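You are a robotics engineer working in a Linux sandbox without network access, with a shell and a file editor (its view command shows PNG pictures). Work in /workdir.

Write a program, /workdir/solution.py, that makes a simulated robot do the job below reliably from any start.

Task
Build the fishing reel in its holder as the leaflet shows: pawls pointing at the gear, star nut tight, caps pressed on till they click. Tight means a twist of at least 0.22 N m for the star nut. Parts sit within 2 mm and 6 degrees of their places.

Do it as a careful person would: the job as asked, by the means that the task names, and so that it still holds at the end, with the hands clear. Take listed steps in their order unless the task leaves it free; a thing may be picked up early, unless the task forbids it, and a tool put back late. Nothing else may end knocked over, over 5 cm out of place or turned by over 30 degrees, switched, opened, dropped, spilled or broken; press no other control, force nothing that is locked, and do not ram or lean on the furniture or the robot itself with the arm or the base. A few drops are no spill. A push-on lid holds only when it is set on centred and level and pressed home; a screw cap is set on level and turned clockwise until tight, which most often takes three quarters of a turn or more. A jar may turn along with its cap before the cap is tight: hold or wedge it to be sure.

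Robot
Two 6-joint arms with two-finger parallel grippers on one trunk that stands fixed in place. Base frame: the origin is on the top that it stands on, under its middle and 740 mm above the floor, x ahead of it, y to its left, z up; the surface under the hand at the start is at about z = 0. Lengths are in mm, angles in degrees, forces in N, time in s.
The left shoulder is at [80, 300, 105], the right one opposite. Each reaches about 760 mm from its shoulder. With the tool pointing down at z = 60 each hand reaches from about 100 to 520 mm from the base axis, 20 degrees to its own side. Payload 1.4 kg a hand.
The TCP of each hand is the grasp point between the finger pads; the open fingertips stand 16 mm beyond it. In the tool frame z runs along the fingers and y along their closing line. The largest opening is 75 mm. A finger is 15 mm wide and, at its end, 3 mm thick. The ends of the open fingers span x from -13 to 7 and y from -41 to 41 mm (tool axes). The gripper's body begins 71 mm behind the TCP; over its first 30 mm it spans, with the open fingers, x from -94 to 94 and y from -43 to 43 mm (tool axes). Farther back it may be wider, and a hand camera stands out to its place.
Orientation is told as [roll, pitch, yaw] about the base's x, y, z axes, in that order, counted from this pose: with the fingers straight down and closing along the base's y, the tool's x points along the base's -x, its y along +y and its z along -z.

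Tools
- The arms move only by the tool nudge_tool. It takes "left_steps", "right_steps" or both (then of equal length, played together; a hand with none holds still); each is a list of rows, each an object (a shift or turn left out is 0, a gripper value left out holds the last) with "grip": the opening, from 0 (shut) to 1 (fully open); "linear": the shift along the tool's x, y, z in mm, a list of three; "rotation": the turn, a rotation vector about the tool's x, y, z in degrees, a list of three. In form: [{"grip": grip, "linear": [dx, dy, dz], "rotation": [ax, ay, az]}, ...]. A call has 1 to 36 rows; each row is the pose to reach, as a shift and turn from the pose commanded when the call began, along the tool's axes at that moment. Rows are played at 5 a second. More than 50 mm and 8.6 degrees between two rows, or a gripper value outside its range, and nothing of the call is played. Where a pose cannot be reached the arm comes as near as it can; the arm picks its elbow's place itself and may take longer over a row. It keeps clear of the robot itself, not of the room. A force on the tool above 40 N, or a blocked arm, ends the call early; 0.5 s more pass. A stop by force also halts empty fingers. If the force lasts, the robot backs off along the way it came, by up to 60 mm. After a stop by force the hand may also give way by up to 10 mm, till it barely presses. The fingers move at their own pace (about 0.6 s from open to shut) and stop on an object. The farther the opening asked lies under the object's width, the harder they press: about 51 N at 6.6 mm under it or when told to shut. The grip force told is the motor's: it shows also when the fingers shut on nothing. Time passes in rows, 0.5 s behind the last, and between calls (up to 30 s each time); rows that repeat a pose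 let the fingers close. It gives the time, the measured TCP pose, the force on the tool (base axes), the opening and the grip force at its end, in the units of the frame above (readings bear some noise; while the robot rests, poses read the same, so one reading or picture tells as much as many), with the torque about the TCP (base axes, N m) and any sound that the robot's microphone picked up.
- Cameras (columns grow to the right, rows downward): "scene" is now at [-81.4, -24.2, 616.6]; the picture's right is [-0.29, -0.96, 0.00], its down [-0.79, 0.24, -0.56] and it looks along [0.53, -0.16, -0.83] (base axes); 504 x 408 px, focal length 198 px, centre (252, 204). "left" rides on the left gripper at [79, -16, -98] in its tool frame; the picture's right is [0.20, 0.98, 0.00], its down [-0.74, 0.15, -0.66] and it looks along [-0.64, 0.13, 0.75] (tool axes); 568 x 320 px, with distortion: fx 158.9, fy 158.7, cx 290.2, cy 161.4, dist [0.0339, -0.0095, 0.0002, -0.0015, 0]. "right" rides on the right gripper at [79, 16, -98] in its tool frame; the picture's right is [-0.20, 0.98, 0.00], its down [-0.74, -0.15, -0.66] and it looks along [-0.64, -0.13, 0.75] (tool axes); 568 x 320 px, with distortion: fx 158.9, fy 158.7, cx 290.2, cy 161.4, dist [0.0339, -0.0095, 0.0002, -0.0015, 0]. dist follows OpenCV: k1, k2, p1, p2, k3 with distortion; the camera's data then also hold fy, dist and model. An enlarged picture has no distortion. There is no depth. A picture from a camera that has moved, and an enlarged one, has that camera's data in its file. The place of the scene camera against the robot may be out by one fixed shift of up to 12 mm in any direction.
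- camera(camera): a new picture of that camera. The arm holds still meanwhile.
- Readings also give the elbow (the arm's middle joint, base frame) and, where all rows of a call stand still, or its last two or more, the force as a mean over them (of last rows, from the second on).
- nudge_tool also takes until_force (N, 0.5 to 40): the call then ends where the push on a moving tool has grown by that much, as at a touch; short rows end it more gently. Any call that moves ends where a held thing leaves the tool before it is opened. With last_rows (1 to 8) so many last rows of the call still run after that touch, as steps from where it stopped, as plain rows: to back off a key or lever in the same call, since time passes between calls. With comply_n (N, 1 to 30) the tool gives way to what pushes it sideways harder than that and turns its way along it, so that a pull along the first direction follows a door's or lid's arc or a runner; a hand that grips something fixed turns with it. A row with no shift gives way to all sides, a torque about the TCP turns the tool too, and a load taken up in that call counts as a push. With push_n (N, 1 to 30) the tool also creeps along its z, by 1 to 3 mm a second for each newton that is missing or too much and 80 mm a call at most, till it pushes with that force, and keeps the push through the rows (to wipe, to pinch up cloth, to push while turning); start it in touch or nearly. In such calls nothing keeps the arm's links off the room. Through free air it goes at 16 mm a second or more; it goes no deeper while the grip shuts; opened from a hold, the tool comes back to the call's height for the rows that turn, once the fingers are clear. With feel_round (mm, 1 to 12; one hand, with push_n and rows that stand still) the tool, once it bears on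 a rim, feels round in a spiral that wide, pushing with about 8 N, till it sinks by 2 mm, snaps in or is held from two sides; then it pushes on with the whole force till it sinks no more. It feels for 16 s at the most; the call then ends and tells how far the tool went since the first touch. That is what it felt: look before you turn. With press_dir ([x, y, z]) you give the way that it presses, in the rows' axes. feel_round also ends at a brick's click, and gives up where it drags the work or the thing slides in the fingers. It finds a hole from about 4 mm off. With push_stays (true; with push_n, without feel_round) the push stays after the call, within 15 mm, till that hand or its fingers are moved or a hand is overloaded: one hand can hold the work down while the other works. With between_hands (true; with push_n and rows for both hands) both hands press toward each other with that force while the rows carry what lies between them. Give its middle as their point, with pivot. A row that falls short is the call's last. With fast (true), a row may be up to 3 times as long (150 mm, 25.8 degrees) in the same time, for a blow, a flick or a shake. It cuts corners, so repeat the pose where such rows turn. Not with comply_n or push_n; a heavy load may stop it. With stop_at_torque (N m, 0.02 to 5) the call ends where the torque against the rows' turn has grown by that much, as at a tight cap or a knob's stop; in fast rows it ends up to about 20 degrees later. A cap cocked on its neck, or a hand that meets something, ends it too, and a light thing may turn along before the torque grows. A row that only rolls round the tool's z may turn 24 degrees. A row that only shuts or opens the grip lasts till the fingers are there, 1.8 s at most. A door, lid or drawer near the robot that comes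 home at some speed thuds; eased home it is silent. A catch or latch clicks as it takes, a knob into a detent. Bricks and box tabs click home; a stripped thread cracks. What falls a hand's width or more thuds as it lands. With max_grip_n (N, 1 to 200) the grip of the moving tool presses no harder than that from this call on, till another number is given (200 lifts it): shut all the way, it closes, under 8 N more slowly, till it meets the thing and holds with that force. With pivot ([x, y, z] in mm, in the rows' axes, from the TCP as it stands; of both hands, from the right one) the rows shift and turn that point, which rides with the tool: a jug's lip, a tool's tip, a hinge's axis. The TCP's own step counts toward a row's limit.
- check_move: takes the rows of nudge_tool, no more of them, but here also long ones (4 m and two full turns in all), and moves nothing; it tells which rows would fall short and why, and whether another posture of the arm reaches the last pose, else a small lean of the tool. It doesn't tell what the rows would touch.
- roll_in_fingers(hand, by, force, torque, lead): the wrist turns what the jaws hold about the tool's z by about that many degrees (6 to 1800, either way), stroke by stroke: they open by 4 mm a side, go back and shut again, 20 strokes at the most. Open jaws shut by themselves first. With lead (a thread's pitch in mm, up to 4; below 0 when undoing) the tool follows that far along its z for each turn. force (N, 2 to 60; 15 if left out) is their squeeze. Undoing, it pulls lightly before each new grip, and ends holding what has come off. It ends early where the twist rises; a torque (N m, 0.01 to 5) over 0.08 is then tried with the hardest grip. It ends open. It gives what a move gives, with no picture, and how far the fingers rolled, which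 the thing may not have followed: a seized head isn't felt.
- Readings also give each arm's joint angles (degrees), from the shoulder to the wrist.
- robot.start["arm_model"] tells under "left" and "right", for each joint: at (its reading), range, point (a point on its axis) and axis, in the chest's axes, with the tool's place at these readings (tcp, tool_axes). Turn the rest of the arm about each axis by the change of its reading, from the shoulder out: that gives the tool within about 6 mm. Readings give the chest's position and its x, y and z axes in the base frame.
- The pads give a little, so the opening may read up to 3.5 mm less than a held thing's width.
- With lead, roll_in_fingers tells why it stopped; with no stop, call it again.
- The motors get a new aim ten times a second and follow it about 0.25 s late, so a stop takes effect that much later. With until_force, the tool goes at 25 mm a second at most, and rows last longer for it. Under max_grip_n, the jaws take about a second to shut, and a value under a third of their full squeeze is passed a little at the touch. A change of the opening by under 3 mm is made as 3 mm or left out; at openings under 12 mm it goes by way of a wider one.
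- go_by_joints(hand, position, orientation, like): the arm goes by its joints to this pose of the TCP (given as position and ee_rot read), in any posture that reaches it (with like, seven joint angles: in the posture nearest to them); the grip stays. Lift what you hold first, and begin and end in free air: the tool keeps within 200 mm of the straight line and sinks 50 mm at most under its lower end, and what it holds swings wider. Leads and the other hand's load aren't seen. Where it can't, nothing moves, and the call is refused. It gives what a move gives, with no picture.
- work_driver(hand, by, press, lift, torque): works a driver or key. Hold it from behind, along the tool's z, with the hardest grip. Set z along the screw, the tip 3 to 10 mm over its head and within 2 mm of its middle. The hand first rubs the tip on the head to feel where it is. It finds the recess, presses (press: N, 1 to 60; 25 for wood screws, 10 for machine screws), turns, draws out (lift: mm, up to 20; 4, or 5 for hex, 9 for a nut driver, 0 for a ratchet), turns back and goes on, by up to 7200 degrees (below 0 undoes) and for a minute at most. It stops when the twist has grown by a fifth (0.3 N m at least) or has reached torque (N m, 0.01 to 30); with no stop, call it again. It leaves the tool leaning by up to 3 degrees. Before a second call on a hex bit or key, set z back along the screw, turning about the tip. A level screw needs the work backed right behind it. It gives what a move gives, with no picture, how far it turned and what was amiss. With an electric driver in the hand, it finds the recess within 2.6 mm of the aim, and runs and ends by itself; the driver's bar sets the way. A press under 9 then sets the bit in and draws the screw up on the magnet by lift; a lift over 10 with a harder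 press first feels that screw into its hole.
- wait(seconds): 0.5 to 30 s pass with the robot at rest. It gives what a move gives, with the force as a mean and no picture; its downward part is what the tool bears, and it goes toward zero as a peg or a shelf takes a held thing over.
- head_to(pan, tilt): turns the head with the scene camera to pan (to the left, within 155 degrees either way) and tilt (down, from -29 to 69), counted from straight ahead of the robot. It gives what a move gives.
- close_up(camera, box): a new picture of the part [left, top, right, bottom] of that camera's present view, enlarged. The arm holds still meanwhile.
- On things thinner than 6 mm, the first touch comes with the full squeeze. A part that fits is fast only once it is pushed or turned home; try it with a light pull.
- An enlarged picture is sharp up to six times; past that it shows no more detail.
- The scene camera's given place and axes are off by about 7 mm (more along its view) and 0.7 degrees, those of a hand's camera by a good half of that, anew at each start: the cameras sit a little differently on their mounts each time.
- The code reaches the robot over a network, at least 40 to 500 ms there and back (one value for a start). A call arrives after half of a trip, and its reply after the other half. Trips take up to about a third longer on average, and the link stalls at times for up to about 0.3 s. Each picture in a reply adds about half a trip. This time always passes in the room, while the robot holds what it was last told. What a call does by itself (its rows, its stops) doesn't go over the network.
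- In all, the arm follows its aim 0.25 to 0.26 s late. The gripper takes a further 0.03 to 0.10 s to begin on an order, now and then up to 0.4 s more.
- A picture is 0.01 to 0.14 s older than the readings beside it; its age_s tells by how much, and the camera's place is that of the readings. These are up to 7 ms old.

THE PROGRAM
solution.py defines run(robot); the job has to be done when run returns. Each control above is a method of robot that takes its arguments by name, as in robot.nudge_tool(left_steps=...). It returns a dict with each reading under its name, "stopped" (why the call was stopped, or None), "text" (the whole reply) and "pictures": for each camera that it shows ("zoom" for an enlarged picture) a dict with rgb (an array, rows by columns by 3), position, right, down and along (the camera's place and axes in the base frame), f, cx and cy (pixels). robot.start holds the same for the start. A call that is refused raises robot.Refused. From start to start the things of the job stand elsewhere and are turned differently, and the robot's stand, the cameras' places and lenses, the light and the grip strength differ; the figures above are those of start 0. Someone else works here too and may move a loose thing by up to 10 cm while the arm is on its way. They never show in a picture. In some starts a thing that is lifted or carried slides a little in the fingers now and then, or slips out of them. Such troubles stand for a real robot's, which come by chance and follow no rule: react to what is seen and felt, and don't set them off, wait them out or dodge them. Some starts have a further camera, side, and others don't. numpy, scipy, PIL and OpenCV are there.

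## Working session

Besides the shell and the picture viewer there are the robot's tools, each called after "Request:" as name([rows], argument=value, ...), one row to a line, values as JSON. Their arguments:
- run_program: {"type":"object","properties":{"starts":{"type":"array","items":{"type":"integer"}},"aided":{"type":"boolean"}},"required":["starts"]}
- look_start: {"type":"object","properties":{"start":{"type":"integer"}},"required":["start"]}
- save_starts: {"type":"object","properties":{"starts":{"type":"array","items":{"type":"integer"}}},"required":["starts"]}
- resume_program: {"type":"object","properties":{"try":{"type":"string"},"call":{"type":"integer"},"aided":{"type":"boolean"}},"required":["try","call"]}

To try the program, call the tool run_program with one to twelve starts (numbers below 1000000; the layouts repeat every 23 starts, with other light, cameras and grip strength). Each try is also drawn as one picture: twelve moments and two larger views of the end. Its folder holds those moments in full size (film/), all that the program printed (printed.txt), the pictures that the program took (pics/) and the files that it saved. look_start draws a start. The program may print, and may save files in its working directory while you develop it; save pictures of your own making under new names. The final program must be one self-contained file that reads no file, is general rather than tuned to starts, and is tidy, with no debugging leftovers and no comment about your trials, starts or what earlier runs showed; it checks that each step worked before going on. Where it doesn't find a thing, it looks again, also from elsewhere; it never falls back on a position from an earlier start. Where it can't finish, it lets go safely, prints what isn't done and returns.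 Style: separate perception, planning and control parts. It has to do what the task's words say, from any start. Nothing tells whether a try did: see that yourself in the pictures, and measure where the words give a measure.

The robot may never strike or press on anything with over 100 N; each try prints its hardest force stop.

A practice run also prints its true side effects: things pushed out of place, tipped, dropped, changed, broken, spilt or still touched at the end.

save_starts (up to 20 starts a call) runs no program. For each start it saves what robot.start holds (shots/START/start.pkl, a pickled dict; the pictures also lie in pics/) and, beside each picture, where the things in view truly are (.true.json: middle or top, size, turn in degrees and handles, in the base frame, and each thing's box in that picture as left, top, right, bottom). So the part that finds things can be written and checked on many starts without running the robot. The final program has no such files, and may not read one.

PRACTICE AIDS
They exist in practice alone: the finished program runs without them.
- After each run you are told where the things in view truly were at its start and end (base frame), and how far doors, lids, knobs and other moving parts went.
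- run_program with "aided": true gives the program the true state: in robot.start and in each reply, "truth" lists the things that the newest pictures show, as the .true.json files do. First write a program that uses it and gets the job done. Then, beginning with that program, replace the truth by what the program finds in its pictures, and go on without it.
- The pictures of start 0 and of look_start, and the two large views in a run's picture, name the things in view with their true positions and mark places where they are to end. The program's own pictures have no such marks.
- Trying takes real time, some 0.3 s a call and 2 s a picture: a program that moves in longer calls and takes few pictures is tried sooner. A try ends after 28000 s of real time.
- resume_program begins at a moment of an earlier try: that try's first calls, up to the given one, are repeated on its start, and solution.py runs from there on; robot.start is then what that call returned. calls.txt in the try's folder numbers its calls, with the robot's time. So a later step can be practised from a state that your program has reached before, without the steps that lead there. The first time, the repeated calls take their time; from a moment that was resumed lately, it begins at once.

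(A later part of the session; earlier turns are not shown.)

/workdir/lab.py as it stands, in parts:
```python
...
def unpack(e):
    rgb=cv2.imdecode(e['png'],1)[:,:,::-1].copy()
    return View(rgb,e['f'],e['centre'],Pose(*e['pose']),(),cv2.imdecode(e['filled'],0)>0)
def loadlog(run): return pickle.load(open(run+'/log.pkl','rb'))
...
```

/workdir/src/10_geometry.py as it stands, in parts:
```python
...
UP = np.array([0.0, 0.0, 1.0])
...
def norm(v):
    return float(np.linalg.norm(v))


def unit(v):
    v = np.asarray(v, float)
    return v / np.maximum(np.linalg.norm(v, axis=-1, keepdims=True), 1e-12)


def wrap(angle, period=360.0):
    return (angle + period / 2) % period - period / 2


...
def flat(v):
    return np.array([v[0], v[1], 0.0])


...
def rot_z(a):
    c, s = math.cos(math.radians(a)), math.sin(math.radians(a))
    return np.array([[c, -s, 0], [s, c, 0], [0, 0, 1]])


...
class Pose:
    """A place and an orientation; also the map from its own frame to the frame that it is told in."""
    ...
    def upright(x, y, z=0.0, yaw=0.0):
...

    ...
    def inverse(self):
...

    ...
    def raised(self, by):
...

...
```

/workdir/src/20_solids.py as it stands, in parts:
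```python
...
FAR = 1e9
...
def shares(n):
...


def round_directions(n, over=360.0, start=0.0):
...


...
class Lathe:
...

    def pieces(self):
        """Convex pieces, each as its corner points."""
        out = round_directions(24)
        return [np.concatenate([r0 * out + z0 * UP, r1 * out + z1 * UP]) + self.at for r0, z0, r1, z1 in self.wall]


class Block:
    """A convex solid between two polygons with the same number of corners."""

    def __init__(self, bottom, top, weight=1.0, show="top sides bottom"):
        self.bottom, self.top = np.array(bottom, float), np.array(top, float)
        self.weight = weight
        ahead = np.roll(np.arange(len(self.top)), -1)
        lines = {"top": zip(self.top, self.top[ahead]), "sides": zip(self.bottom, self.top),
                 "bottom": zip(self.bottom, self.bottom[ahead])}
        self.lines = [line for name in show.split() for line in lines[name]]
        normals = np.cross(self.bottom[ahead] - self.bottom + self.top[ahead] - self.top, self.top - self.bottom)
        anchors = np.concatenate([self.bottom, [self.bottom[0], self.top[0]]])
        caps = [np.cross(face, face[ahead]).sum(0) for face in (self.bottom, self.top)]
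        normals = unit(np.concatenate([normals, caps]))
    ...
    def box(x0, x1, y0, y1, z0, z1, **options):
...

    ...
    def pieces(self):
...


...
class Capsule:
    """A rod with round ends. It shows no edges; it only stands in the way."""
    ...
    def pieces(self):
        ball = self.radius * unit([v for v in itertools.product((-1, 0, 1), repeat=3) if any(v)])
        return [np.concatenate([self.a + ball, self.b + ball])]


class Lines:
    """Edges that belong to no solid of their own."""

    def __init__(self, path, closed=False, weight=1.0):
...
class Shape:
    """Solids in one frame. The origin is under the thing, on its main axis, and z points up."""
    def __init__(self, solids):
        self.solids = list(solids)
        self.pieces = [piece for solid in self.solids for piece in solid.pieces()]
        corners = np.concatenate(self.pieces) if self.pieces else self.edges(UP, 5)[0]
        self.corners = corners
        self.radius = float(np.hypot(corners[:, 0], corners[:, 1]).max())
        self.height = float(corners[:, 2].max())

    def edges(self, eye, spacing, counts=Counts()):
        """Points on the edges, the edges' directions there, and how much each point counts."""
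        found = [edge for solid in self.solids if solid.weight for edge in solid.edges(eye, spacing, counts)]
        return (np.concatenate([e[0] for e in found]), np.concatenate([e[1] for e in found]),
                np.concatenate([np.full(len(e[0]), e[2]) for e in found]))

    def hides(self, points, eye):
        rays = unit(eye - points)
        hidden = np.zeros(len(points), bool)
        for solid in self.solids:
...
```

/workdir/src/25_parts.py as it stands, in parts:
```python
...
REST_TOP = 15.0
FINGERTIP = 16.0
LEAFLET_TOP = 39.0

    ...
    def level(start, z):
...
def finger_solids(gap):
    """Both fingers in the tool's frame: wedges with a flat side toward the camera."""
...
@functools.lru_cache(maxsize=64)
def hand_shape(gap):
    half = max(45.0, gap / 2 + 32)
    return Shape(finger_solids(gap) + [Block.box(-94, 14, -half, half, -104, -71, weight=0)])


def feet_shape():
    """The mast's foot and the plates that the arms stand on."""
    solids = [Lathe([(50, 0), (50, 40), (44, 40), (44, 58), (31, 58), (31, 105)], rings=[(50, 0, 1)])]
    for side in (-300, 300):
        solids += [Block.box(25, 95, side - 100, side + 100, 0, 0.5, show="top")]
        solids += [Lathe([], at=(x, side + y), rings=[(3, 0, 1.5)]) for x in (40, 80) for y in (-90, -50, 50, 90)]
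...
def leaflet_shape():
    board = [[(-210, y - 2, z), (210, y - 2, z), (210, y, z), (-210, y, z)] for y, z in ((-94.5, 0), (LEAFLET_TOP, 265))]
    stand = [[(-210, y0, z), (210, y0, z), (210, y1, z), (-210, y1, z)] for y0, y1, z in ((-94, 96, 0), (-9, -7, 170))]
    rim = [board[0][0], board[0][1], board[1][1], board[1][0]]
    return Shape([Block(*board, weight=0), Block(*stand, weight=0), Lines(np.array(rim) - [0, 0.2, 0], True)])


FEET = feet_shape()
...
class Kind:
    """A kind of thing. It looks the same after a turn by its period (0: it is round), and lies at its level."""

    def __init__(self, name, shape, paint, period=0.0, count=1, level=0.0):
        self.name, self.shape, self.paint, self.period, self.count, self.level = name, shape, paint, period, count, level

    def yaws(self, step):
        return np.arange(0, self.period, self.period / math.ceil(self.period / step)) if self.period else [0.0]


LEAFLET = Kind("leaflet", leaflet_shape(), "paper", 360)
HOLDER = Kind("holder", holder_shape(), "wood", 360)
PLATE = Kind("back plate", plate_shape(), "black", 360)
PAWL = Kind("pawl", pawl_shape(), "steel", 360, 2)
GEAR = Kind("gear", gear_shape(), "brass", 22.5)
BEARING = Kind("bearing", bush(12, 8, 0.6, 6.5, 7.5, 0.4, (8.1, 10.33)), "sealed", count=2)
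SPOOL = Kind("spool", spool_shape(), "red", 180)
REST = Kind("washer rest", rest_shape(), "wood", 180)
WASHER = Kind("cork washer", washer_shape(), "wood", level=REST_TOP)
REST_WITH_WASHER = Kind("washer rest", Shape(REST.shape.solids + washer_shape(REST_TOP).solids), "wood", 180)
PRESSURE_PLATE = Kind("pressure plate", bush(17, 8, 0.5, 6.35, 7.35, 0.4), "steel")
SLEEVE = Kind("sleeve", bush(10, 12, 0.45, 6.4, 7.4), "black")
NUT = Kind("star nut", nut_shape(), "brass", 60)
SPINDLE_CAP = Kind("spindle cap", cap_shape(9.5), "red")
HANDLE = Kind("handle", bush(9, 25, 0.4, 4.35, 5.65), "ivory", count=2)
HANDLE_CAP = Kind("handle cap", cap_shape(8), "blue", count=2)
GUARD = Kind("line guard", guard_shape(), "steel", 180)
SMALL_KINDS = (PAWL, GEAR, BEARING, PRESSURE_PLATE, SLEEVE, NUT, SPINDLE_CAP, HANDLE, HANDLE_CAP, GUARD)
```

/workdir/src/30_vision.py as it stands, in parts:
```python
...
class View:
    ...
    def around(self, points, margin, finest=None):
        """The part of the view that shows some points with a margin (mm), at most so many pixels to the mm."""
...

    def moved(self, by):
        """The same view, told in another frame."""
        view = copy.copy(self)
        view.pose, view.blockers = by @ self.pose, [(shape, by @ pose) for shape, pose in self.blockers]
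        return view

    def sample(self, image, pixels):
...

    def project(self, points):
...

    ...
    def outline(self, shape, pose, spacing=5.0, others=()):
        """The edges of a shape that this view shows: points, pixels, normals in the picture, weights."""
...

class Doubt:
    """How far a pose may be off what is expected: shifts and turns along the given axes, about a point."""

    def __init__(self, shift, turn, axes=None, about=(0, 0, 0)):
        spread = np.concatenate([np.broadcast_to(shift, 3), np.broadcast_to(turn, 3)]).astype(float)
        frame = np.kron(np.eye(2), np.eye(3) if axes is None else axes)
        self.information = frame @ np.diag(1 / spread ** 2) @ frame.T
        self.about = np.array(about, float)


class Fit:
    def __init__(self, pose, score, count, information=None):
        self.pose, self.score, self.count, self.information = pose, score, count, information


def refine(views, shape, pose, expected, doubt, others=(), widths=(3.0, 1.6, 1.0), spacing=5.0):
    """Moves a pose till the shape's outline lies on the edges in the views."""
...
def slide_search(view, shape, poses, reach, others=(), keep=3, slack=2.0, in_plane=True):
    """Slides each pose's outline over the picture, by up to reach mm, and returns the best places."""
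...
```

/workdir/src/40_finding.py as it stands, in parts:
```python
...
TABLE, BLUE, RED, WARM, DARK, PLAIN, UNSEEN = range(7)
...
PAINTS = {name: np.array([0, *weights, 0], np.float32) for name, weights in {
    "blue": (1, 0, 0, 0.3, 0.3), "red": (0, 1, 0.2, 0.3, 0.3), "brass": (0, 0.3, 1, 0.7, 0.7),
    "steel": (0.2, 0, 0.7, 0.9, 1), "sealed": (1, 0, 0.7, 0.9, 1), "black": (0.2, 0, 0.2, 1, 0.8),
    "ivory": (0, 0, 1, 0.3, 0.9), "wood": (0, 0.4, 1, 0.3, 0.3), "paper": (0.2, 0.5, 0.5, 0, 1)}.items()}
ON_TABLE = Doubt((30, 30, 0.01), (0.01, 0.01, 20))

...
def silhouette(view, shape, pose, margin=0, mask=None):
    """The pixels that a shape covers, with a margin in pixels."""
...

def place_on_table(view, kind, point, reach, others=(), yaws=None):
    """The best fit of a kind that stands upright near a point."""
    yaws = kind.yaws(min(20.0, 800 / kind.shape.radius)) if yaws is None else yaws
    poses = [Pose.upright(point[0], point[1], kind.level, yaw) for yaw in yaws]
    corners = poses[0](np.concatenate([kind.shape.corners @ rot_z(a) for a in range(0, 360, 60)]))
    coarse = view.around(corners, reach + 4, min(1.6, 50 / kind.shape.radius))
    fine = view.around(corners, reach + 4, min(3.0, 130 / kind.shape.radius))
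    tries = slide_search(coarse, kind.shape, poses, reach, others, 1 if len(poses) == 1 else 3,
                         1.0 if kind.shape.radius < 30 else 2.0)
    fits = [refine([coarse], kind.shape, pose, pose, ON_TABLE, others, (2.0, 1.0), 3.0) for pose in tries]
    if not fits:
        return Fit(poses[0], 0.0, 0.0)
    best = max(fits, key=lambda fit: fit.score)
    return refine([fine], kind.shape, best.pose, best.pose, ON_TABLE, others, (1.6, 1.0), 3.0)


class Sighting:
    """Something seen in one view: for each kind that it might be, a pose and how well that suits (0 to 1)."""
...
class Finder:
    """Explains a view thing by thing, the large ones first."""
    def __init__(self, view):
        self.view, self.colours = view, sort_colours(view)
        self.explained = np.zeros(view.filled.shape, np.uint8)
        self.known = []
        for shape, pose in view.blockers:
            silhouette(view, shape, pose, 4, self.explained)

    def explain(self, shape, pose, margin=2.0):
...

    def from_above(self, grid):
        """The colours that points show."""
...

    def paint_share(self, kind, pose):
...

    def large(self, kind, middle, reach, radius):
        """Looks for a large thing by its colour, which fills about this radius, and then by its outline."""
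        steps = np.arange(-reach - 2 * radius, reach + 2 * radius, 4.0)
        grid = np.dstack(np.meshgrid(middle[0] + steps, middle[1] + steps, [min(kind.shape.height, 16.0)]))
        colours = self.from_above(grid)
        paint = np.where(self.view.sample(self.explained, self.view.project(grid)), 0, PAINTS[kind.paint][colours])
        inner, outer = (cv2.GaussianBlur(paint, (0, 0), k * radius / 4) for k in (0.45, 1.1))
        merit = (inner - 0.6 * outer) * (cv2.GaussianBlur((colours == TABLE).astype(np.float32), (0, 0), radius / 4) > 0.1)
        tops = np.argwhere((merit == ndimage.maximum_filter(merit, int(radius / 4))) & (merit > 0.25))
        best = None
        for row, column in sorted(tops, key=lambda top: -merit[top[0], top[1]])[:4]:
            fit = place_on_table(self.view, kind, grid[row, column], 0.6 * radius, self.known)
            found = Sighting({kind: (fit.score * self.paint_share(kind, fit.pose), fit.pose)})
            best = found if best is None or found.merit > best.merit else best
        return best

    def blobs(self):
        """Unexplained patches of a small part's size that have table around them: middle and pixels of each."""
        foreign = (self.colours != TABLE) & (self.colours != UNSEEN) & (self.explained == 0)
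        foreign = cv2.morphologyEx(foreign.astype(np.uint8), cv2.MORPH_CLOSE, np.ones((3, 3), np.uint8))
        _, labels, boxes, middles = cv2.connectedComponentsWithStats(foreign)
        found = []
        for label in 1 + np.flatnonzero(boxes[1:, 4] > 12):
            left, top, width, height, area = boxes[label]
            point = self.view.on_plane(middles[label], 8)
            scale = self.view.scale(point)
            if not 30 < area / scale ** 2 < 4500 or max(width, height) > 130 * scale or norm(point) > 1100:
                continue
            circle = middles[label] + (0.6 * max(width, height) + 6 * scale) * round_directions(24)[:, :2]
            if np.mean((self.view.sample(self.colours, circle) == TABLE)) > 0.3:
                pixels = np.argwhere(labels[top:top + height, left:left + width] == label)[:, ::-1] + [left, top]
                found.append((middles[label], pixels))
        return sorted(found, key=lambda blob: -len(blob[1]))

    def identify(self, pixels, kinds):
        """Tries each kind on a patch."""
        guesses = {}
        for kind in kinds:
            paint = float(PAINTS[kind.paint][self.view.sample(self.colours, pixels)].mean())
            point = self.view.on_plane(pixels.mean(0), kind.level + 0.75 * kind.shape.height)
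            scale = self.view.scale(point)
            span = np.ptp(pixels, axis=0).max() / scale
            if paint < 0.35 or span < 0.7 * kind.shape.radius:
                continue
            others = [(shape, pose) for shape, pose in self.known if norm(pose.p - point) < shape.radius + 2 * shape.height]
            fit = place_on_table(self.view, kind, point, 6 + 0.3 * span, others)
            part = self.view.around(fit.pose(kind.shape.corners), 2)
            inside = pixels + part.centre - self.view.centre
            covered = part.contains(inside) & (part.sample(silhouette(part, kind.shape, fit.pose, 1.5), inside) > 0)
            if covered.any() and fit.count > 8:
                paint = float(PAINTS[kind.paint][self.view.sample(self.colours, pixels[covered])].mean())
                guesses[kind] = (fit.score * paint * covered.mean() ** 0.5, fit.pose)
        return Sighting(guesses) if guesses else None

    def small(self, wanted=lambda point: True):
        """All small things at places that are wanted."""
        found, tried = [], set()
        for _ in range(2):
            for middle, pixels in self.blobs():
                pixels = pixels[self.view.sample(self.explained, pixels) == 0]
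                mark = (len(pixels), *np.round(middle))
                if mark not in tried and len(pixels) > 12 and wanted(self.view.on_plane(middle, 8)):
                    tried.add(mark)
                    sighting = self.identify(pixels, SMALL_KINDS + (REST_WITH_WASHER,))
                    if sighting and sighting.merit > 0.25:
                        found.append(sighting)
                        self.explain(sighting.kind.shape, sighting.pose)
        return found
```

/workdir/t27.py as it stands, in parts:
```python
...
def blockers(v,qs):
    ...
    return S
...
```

View /workdir/v/a.png

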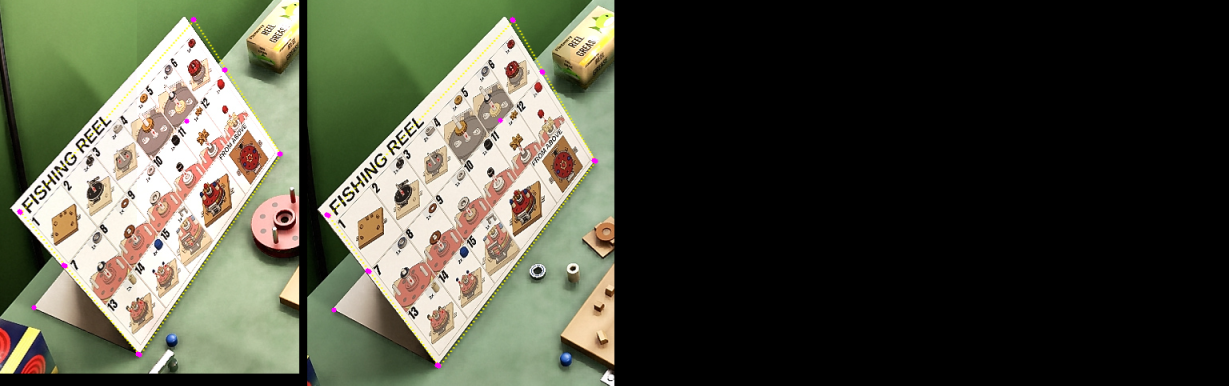

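```bash
cd /workdir; python3 - <<'EOF'
s=open('src/20_solids.py').read()
# Lathe: distances + cloud
s=s.replace('''        return [np.concatenate([r0 * out + z0 * UP, r1 * out + z1 * UP]) + self.at for r0, z0, r1, z1 in self.wall]
''','''        return [np.concatenate([r0 * out + z0 * UP, r1 * out + z1 * UP]) + self.at for r0, z0, r1, z1 in self.wall]

    def distances(self, points):
        radii, z = np.hypot(*(points - self.at)[:, :2].T), points[:, 2]
        return np.min([np.maximum(radii - max(r0, r1), np.maximum(z0 - z, z - z1)) for r0, z0, r1, z1 in self.wall]
                      or [FAR + z], 0)

    def cloud(self, spacing):
        """Points on the surface."""
        if not self.wall:
            return []
        path = np.reshape(self.wall, (-1, 2)).tolist() + np.reshape(self.bore, (-1, 2)).tolist()[::-1]
        path = np.array(path + [(0.01, path[-1][1])] * bool(path[-1][1]))
        profile = np.concatenate([np.linspace(a, b, 1 + math.ceil(norm(b - a) / spacing))[1:] for a, b in zip(path, path[1:])])
        return [r * round_directions(max(6, math.ceil(7 * r / spacing))) + z * UP + self.at for r, z in profile]
''')
s=s.replace('''    def pieces(self):
        return [np.concatenate([self.bottom, self.top])]
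''','''    def pieces(self):
        return [np.concatenate([self.bottom, self.top])]

    def distances(self, points):
        return (points @ self.normals.T - self.limits).max(1)

    def cloud(self, spacing):
        middle, found = np.tile(self.top.mean(0), (len(self.top), 1)), []
        for start, end in ((self.bottom, self.top), (self.top, middle)):
            for ring in np.linspace(start, end, 1 + math.ceil(np.abs(end - start).max() / spacing))[1:]:
                found += [np.linspace(a, b, 1 + math.ceil(norm(b - a) / spacing))[1:] for a, b in zip(ring, np.roll(ring, 1, 0))]
        return found
''')
s=s.replace('''        return [np.concatenate([self.a + ball, self.b + ball])]
''','''        return [np.concatenate([self.a + ball, self.b + ball])]

    def cloud(self, spacing):
        ball = self.radius * unit([v for v in itertools.product((-1, 0, 1), repeat=3) if any(v)])
        return [middle + ball for middle in np.linspace(self.a, self.b, 2 + int(norm(self.b - self.a) / 25))]
''')
s=s.replace('''    def pieces(self):
        return []

''','''    def pieces(self):
        return []

    def distances(self, points):
        return np.full(len(points), FAR)

    def cloud(self, spacing):
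        return []

''')
s=s.replace('''        self.height = float(corners[:, 2].max())
''','''        self.height = float(corners[:, 2].max())

    @functools.cached_property
    def cloud(self):
        spacing = np.clip(self.radius / 20, 2.0, 12.0)
        return np.concatenate([points for solid in self.solids for points in solid.cloud(spacing)])

    def distances(self, points):
        """How far points are from the shape, at the least."""
        return np.min([solid.distances(points) for solid in self.solids], 0)
''')
open('src/20_solids.py','w').write(s)

s=open('src/25_parts.py').read()
s=s.replace('LEAFLET_TOP = 39.0','LEAFLET_TOP = 57.0').replace("((-210, y0","((-210, y0").replace("(-9, -7, 170)","(2, 4, 170)")
s=s.replace('''def hand_shape(gap):
    half = max(45.0, gap / 2 + 32)
    return Shape(finger_solids(gap) + [Block.box(-94, 14, -half, half, -104, -71, weight=0)])
''','''def hand_shape(gap):
    half = max(45.0, gap / 2 + 32)
    return Shape(finger_solids(gap) + [Block.box(-94, 14, -half, half, -104, -71, weight=0)])


@functools.lru_cache(maxsize=2)
def camera_shape(sign):
    lens = (84, -17 * sign, -103)
    return Shape([Capsule((-10, 0, -112), lens, 9), Capsule(lens, lens, 21)])
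''')
s=s.replace('''    """A kind of thing. It looks the same after a turn by its period (0: it is round), and lies at its level."""

    def __init__(self, name, shape, paint, period=0.0, count=1, level=0.0):
        self.name, self.shape, self.paint, self.period, self.count, self.level = name, shape, paint, period, count, level
''','''    """A kind of thing. It looks the same after a turn by its period (0: it is round)."""

    def __init__(self, name, shape, paint, period=0.0, count=1):
        self.name, self.shape, self.paint, self.period, self.count = name, shape, paint, period, count
''')
s=s.replace('"wood", level=REST_TOP)','"wood")').replace('REST_WITH_WASHER = Kind("washer rest"','REST_WITH_WASHER = Kind("cork washer on its rest"')
s=s.replace('SMALL_KINDS = (PAWL, GEAR, BEARING, PRESSURE_PLATE, SLEEVE, NUT, SPINDLE_CAP, HANDLE, HANDLE_CAP, GUARD)','''LARGE_KINDS = {HOLDER: 85, PLATE: 60, SPOOL: 54}
SMALL_KINDS = (PAWL, GEAR, BEARING, REST_WITH_WASHER, PRESSURE_PLATE, SLEEVE, NUT, SPINDLE_CAP, HANDLE, HANDLE_CAP, GUARD)''')
open('src/25_parts.py','w').write(s)

s=open('src/30_vision.py').read()
a=s.index('class Doubt:');b=s.index('class Fit:')
s=s[:a]+'''def spread(shift, turn, axes=None):
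    """The covariance of a pose that may be off by these shifts and turns along the given axes."""
    sizes = np.concatenate([np.broadcast_to(shift, 3), np.broadcast_to(turn, 3)]).astype(float)
    frame = np.kron(np.eye(2), np.eye(3) if axes is None else axes)
    return frame @ np.diag(sizes ** 2) @ frame.T


class Doubt:
    """How far a pose may be off what is expected; its turns are about the given point of its own frame."""

    def __init__(self, covariance, about=(0, 0, 0)):
        self.information, self.about = np.linalg.inv(covariance), np.array(about, float)


'''+s[b:]
s=s.replace('''    def moved(self, by):''','''    def seen_from(self, pose):
        """The same picture, with another idea of where its camera was."""
        view = copy.copy(self)
        view.pose = pose
        return view

    def moved(self, by):''')
open('src/30_vision.py','w').write(s)

s=open('src/40_finding.py').read()
s=s.replace('ON_TABLE = Doubt((30, 30, 0.01), (0.01, 0.01, 20))','ON_TABLE = Doubt(spread((30, 30, 2), (0.3, 0.3, 20)))')
s=s.replace('def place_on_table(view, kind, point, reach, others=(), yaws=None):','def place_upright(view, kind, point, reach, others=(), yaws=None):').replace('place_on_table','place_upright')
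s=s.replace('Pose.upright(point[0], point[1], kind.level, yaw)','Pose(point, rot_z(yaw))').replace('kind.level + 0.75','0.75')
s=s.replace('place_upright(self.view, kind, grid[row, column], 0.6','place_upright(self.view, kind, flat(grid[row, column]), 0.6').replace('place_upright(self.view, kind, point, 6','place_upright(self.view, kind, flat(point), 6')
s=s.replace('''        for shape, pose in view.blockers:
            silhouette(view, shape, pose, 4, self.explained)
''','''        for shape, pose in view.blockers:
            self.colours[silhouette(view, shape, pose, 4) > 0] = UNSEEN
''')
s=s.replace('SMALL_KINDS + (REST_WITH_WASHER,)','kinds').replace('def small(self, wanted=lambda point: True):','def small(self, kinds, wanted=lambda point: True):')
s=s.replace('''    def large(self, kind, middle, reach, radius):
        """Looks for a large thing by its colour, which fills about this radius, and then by its outline."""
''','''    def judge(self, kind, fit):
        """How well a fit suits, by its edges, its colours and how much of it is seen."""
        top = fit.pose.raised(min(kind.shape.height, 16.0))(0.6 * kind.shape.radius * round_directions(12))
        seen = np.mean(self.from_above(top) != UNSEEN)
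        return Sighting({kind: (fit.score * self.paint_share(kind, fit.pose) * min(1.0, 0.3 + seen), fit.pose)})

    def leaflet(self):
        """Looks for a leaning white board with table in front of it."""
        def rows(across):
            return np.array([(x, -97 + share * (97 + LEAFLET_TOP), 265 * share) for x in across for share in shares(4)[:, 0]])
        face, beside = rows(np.linspace(-195, 195, 7)), rows((-230, 230))
        front = np.array([(x, -112, 0) for x in np.linspace(-195, 195, 7)])
        places = np.array(list(itertools.product(range(100, 1000, 20), range(-700, 700, 20), [0])), float)
        best = (0.0, places[0], 0)
        for yaw in range(-170, 0, 5):
            near = places[np.mean(self.from_above(places[:, None] + front @ rot_z(-yaw)) == TABLE, 1) > 0.25]
            near = near[PAINTS["paper"][self.from_above(near[:, None] + face[::4] @ rot_z(-yaw))].mean(1) > 0.2]
            on, off = (PAINTS["paper"][self.from_above(near[:, None] + points @ rot_z(-yaw))].mean(1)
                       for points in (face, beside))
            merit = on - 0.3 * off + 0.3 * np.mean(self.from_above(near[:, None] + front @ rot_z(-yaw)) == TABLE, 1)
            if len(near) and merit.max() > best[0]:
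                best = (float(merit.max()), near[merit.argmax()], yaw)
        fit = place_upright(self.view, LEAFLET, best[1], 35, yaws=best[2] + np.arange(-6, 7, 2))
        return Sighting({LEAFLET: (fit.score * min(best[0], 1.0), fit.pose)})

    def large(self, kind, middle, reach):
        """Looks for a large thing by its colour and then by its outline."""
        radius = LARGE_KINDS[kind]
''')
s=s.replace('''cv2.GaussianBlur((colours == TABLE).astype(np.float32), (0, 0), radius / 4) > 0.1)''','''cv2.GaussianBlur((colours == TABLE).astype(np.float32), (0, 0), radius / 4) > 0.15)''')
a=s.index('        best = None\n        for row, column');b=s.index('    def blobs')
s=s[:a]+'''        tops = sorted(tops, key=lambda top: -merit[top[0], top[1]])[:4]
        fits = [place_upright(self.view, kind, flat(grid[row, column]), 0.6 * radius, self.known) for row, column in tops]
        return max((self.judge(kind, fit) for fit in fits), key=lambda found: found.merit, default=None)

'''+s[b:]
s=s.replace("(merit > 0.25))","(merit > 0.18))")
s=s.replace('''def place_upright(''','''def set_on_feet(view):
    """Corrects the place of a scene camera by the robot's own feet in its picture."""
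    coarse, fine = (view.around(FEET.corners, 70, finest) for finest in (0.6, 1.5))
    doubt = Doubt(spread(12, 0.8), about=view.pose.p)
    tries = slide_search(coarse, FEET, [Pose()], 70, slack=1.5)
    fits = [refine([coarse], FEET, pose, Pose(), doubt, widths=(4, 2, 1.2)) for pose in tries]
    if fits:
        fit = refine([fine], FEET, max(fits, key=lambda fit: fit.score).pose, Pose(), doubt, widths=(2, 1.2))
        if fit.score > 0.4 and fit.count > 40:
            return view.seen_from(fit.pose.inverse() @ view.pose)
    return view


def place_upright(''')
open('src/40_finding.py','w').write(s)
EOF
cat > src/42_scene.py <<'EOF'

# ======================================================================================================
# Perception: what is known of the table
# ======================================================================================================

LOOSE, HELD, FITTED, STANDING = "loose", "held", "fitted", "standing"
CELL = 10.0
CELLS = np.dstack(np.meshgrid(np.arange(-400, 1150, CELL), np.arange(-1150, 1150, CELL), [0.0]))
CLUTTER_HEIGHT = 115.0


class Thing:
    """A thing with its pose, how far off that may be, and how well each kind suited it when it was last seen."""

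    def __init__(self, kind, pose, merits=None, unsure=5.0):
        self.kind, self.pose, self.merits, self.unsure = kind, pose, merits or {kind: 1.0}, unsure
        self.state = STANDING if kind in (LEAFLET, HOLDER, REST) else LOOSE

    @property
    def merit(self):
        return self.merits[self.kind]

    @property
    def placed(self):
        return self.kind.shape, self.pose

    @property
    def middle(self):
        return self.pose.p + self.pose.axis * min(self.kind.shape.height / 2, 20.0)


class Scene:
    """The things on the table, the cells where bare table was seen, and those that show something unknown."""

    def __init__(self):
        self.things = []
        self.bare = np.zeros(CELLS.shape[:2], bool)
        self.foreign = np.zeros(CELLS.shape[:2], bool)
        self.clutter = np.zeros((0, 3))

    def all_of(self, kind, state=None):
        found = [thing for thing in self.things if thing.kind is kind and state in (None, thing.state)]
        return sorted(found, key=lambda thing: -thing.merit)

    def one(self, kind, state=None):
        return next(iter(self.all_of(kind, state)), None)

    def near(self, point, reach, but=()):
        return [thing for thing in self.things if thing.state != HELD and thing not in but
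                and norm(flat(thing.pose.p - point)) < reach + thing.kind.shape.radius]

    def take_in(self, sighting, unsure, trusted):
        """Notes a sighting. A trusted one replaces what was thought to be there; else the better one stays."""
        kind, place = sighting.kind, sighting.pose.p
        thing = Thing(kind, Pose(flat(place), rot_z(sighting.pose.yaw)),
                      {other: merit for other, (merit, _) in sighting.guesses.items()}, unsure)
        rivals = [other for other in self.things if other.state in (LOOSE, STANDING) and (
            other.kind is kind and kind in (LEAFLET, *LARGE_KINDS) or other.kind not in (LEAFLET, HOLDER)
            and norm(flat(other.pose.p - place)) < 0.7 * (other.kind.shape.radius + kind.shape.radius) + unsure
            and (other.kind in LARGE_KINDS) == (kind in LARGE_KINDS))]
        if trusted or all(other.merit < thing.merit for other in rivals):
            self.things = [other for other in self.things if other not in rivals] + [thing]
        return thing

    def drop_absent(self, finder, but=()):
        """Forgets loose things whose place a view shows as bare table."""
        for thing in [thing for thing in self.things if thing.state == LOOSE and thing not in but]:
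            ring = thing.pose.raised(min(thing.kind.shape.height, 16.0))(0.7 * thing.kind.shape.radius * round_directions(12))
            points = np.concatenate([ring, thing.pose(thing.kind.shape.corners[::7])])
            if np.mean(finder.from_above(points) == TABLE) > 0.95:
                self.things.remove(thing)

    def survey(self, view):
        """Takes in a view of the scene camera."""
        finder = Finder(set_on_feet(view))
        self.drop_absent(finder)
        for thing in self.things:
            if thing.state == FITTED or thing.kind is HOLDER and thing.unsure < 3:
                finder.explain(*thing.placed, 6)
        for kind in (LEAFLET, *LARGE_KINDS):
            if not any(thing.state in (HELD, FITTED) or thing.unsure < 3 and kind is HOLDER for thing in self.all_of(kind)):
                sighting = finder.leaflet() if kind is LEAFLET else finder.large(kind, (300, 0), 750)
                if sighting and sighting.merit > 0.22:
                    self.take_in(sighting, 4.0, False)
                if self.one(kind):
                    finder.explain(*self.one(kind).placed, 5)
        for sighting in finder.small(SMALL_KINDS, within_reach):
            self.take_in(sighting, 4.0, False)
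        colours = finder.from_above(CELLS)
        self.bare |= colours == TABLE
        self.foreign |= (colours != UNSEEN) & (finder.view.sample(finder.explained, finder.view.project(CELLS)) == 0)
        self.map_clutter()

    def map_clutter(self):
        """Unknown things on the table count as boxes that stand on the cells where it was never seen."""
        labels, _ = ndimage.label(ndimage.binary_opening(self.bare, iterations=2))
        table = np.zeros(self.bare.shape, np.uint8)
        main = labels == 1 + np.argmax(np.bincount(labels.ravel(), minlength=2)[1:])
        if main.any():
            cv2.fillConvexPoly(table, cv2.convexHull(np.argwhere(main)[:, ::-1].astype(np.int32)), 1)
        self.on_table = ndimage.binary_erosion(table, iterations=2)
        unknown = self.foreign & ~self.bare & self.on_table
        for shape, pose in [(FEET, Pose())] + [thing.placed for thing in self.things if thing.state != HELD]:
            unknown &= (shape.distances(pose.inverse()(CELLS.reshape(-1, 3))) > 25).reshape(unknown.shape)
        unknown = ndimage.binary_opening(unknown, np.ones((4, 4)))
        rim = CELLS[ndimage.binary_dilation(unknown) & ~ndimage.binary_erosion(unknown)]
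        self.clutter = np.concatenate([CELLS[unknown] + CLUTTER_HEIGHT * UP]
                                      + [rim + z * UP for z in np.linspace(5, CLUTTER_HEIGHT, 8)])


def within_reach(point):
    return min(math.hypot(point[0] - 60, point[1] - y) for y in (-300, 300)) < 880
EOF
cat > t28.py <<'EOF'
from lab import *
from t27 import blockers
ims=[]
for s in [int(a) for a in sys.argv[1:]]:
  L=loadlog(f'runs/013_start{s}');T=L[-1]['things'];sc=Scene();t0=time.time()
  for e in [e for e in L if e['tag'] in('head','fixed')]:
    v=unpack(e);v.blockers=blockers(v,e['qs']);sc.survey(v)
  K=dict(KINDS,leaflet=LEAFLET);K['washer rest']=REST_WITH_WASHER;K.pop('cork washer');used=set();miss=[];errs=[];low=[]
  for t in T:
    if t['name'] not in K: continue
    c=[(norm(flat(g.pose.p-t['centre'])),i) for i,g in enumerate(sc.things) if g.kind is K[t['name']]]
    if c and min(c)[0]<20:
        used.add(min(c)[1]);errs.append(min(c)[0]);g=sc.things[min(c)[1]]
        if g.merit<.42: low.append(f'{g.kind.name} {g.merit:.2f}')
        if g.kind.period and abs(wrap(g.pose.yaw-t['yaw'],g.kind.period))>4: low.append(f'{g.kind.name} yaw{wrap(g.pose.yaw-t["yaw"],g.kind.period):.0f}')
    else: miss.append((t['name'],*map(int,t['centre'][:2])))
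  print(s,f'{time.time()-t0:.0f}s err {np.median(errs):.1f}/{max(errs):.1f}','MISS',miss,'LOW',low,'EXTRA',[f'{g.kind.name} {g.merit:.2f} {g.pose.p[:2].astype(int)} {g.pose.yaw:.0f}' for i,g in enumerate(sc.things) if i not in used])
  im=np.zeros(sc.bare.shape+(3,),'u1');im[sc.bare]=(60,110,60);im[sc.on_table&~sc.bare]=(70,70,70);im=cv2.resize(im,None,fx=2,fy=2,interpolation=0)
  def dots(P,c): P=((P-CELLS[0,0])/5).astype(int);P=P[(P[:,0]>=0)&(P[:,0]<im.shape[1])&(P[:,1]>=0)&(P[:,1]<im.shape[0])];im[P[:,1],P[:,0]]=c
  dots(sc.clutter,(0,0,255))
  for g in sc.things: dots(g.pose(g.kind.shape.cloud),(255,255,255))
  cv2.imwrite(f'v/map{s}.png',im[::-1])
EOF
python3 t28.py 24 3 4 28 7 > v/o1.txt 2>&1 & python3 t28.py 10 34 14 15 18 > v/o2.txt 2>&1; wait; cat v/o1.txt v/o2.txt; python3 mont.py v/a.png 5 1 v/map{24,3,4,28,7,10,34,14,15,18}.png
```

```text
24 37s err 1.9/4.1 MISS [('pressure plate', 453, -369), ('spacer sleeve', 366, -270), ('reel handle', 354, -446), ('star nut', 189, -403)] LOW [] EXTRA ['line guard 0.33 [  34 -356] 99', 'pressure plate 0.30 [  66 -688] -0', 'pressure plate 0.34 [ 115 -302] -0', 'pressure plate 0.29 [ 462 -710] 0', 'pawl 0.54 [ 317 -310] 124', 'holder 0.69 [ 279 -176] -90', 'pressure plate 0.27 [ 40 346] 0', 'line guard 0.26 [ 214 -241] -0', 'pressure plate 0.34 [118 300] -0']
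3 21s err 2.2/7.2 MISS [] LOW ['spool 0.34'] EXTRA ['holder 0.43 [ 287 -179] -90', 'line guard 0.42 [ 25 337] 89', 'pressure plate 0.33 [ 205 -501] 0', 'cork washer on its rest 0.35 [ 110 -488] 108', 'line guard 0.36 [ 217 -461] 103', 'pressure plate 0.39 [  41 -381] 0', 'line guard 0.36 [ -55 -133] 64']
4 22s err 2.5/7.2 MISS [('reel handle', 47, -107)] LOW [] EXTRA ['sleeve 0.42 [  42 -117] 0', 'handle 0.29 [-279 -941] 0', 'holder 0.50 [358 163] -135', 'pressure plate 0.44 [-375 -570] -0', 'sleeve 0.31 [-351 -966] 0', 'pressure plate 0.34 [ 81 219] 0', 'pawl 0.37 [-111  -84] -37', 'pawl 0.27 [ 301 -492] 149', 'handle 0.32 [ 251 -455] -0']
28 42s err 3.4/8.3 MISS [('line spool', 509, -408), ('reel handle', 506, -570), ('reel handle', 363, -469)] LOW [] EXTRA ['holder 0.65 [ 393 -205] -45', 'pressure plate 0.28 [400 258] -0', 'pressure plate 0.30 [ 117 -300] -0', 'pawl 0.26 [ 181 -417] 55', 'sleeve 0.25 [616 218] -0', 'leaflet 0.95 [670 -12] -47', 'pressure plate 0.31 [118 300] 0']
7 47s err 2.3/12.7 MISS [('ratchet gear', 711, 413), ('leaflet', -171, -833)] LOW [] EXTRA ['line guard 0.30 [  32 -349] 98', 'pawl 0.36 [ -85 -907] 98', 'line guard 0.28 [ 807 -448] 133', 'bearing 0.27 [-127 -690] 0', 'pressure plate 0.38 [711 410] 0', 'bearing 0.28 [860 352] -0', 'pawl 0.41 [835 388] -48', 'handle 0.49 [ 355 -337] 0', 'holder 0.73 [349 162] -135', 'pressure plate 0.33 [ 117 -299] -0', 'line guard 0.29 [413 206] 135', 'leaflet 0.88 [605 -69] -133', 'pawl 0.38 [ 318 -346] 119', 'line guard 0.26 [448 291] -2', 'line guard 0.39 [-180  -13] 7', 'pressure plate 0.35 [121 304] 0', 'pawl 0.34 [ 311 -319] -112', 'cork washer on its rest 0.28 [361 244] 45', 'pressure plate 0.44 [528 310] -0']
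10 44s err 1.2/10.5 MISS [('ball bearing', 524, 406), ('leaflet', -171, -763)] LOW ['pawl yaw-13'] EXTRA ['pawl 0.35 [ -81 -820] 97', 'line guard 0.31 [447 239] 135', 'bearing 0.25 [-126 -617] 0', 'leaflet 0.93 [593 -19] -132', 'cork washer on its rest 0.32 [ 356 -283] 148', 'pressure plate 0.30 [ 123 -302] -0', 'bearing 0.34 [ 503 -663] -0', 'line guard 0.34 [ 482 -205] 47', 'holder 0.66 [350 233] -135', 'pawl 0.36 [507 314] -154', 'pressure plate 0.31 [118 302] -0', 'cork washer on its rest 0.26 [ 407 -103] 47', 'pawl 0.28 [473 693] -137', 'line guard 0.31 [435 295] 1']
34 27s err 2.4/7.3 MISS [] LOW [] EXTRA ['leaflet 0.93 [589 -79] -136', 'line guard 0.29 [-225  203] 63', 'line guard 0.32 [-128  382] 62', 'sleeve 0.31 [ -362 -1010] -0', 'pressure plate 0.40 [  82 -373] -0', 'sleeve 0.28 [-658 -130] 0', 'holder 0.51 [357 171] -135', 'line guard 0.29 [-250  159] 63', 'line guard 0.31 [-72 486] 62', 'line guard 0.39 [-96 441] 62', 'pressure plate 0.28 [107 -25] 0']
14 36s err 2.3/4.5 MISS [('spacer sleeve', 476, -356), ('reel handle', 311, -286), ('star nut', 431, -445)] LOW [] EXTRA ['line guard 0.38 [ 457 -325] 144', 'leaflet 0.93 [621  66] -46', 'pawl 0.27 [400 248] -8', 'holder 0.63 [ 393 -206] -45', 'cork washer on its rest 0.61 [ 657 -231] 115', 'line guard 0.30 [ 196 -437] 31', 'pawl 0.41 [-50 265] 16', 'line guard 0.30 [ 328 -456] 168', 'pressure plate 0.30 [ 118 -301] -0', 'sleeve 0.31 [ 472 -654] 0', 'pressure plate 0.32 [115 302] 0']
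15 18s err 0.8/3.8 MISS [('reel back plate', 258, -54), ('line spool', 345, -383), ('line guard', 264, -317), ('ratchet gear', 257, 126), ('ball bearing', 204, 211), ('ball bearing', 156, 177)] LOW [] EXTRA ['leaflet 0.94 [652 -29] -44', 'holder 0.51 [ 396 -208] -45', 'pressure plate 0.39 [264 521] 0', 'line guard 0.25 [ 317 -424] 165', 'pawl 0.32 [ 96 277] -9', 'pawl 0.34 [ 318 -284] -147', 'line guard 0.32 [318 253] -1', 'line guard 0.32 [ 378 -399] 58', 'line guard 0.40 [ 271 -298] 6', 'pressure plate 0.32 [ 213 -306] 0']
18 40s err 3.9/11.3 MISS [('spacer sleeve', 435, -362)] LOW ['spool 0.39'] EXTRA ['holder 0.59 [ 395 -206] -45', 'pawl 0.27 [ 439 -413] 78', 'pawl 0.32 [ 437 -364] 173', 'leaflet 0.94 [648  35] -48', 'pawl 0.31 [407 251] 2', 'line guard 0.38 [  25 -348] 91', 'pressure plate 0.33 [ 119 -303] -0', 'pawl 0.28 [ 181 -438] 66', 'pawl 0.28 [ 647 -239] 9', 'pressure plate 0.36 [113 300] 0', 'pawl 0.40 [ -24 -333] 107']
```

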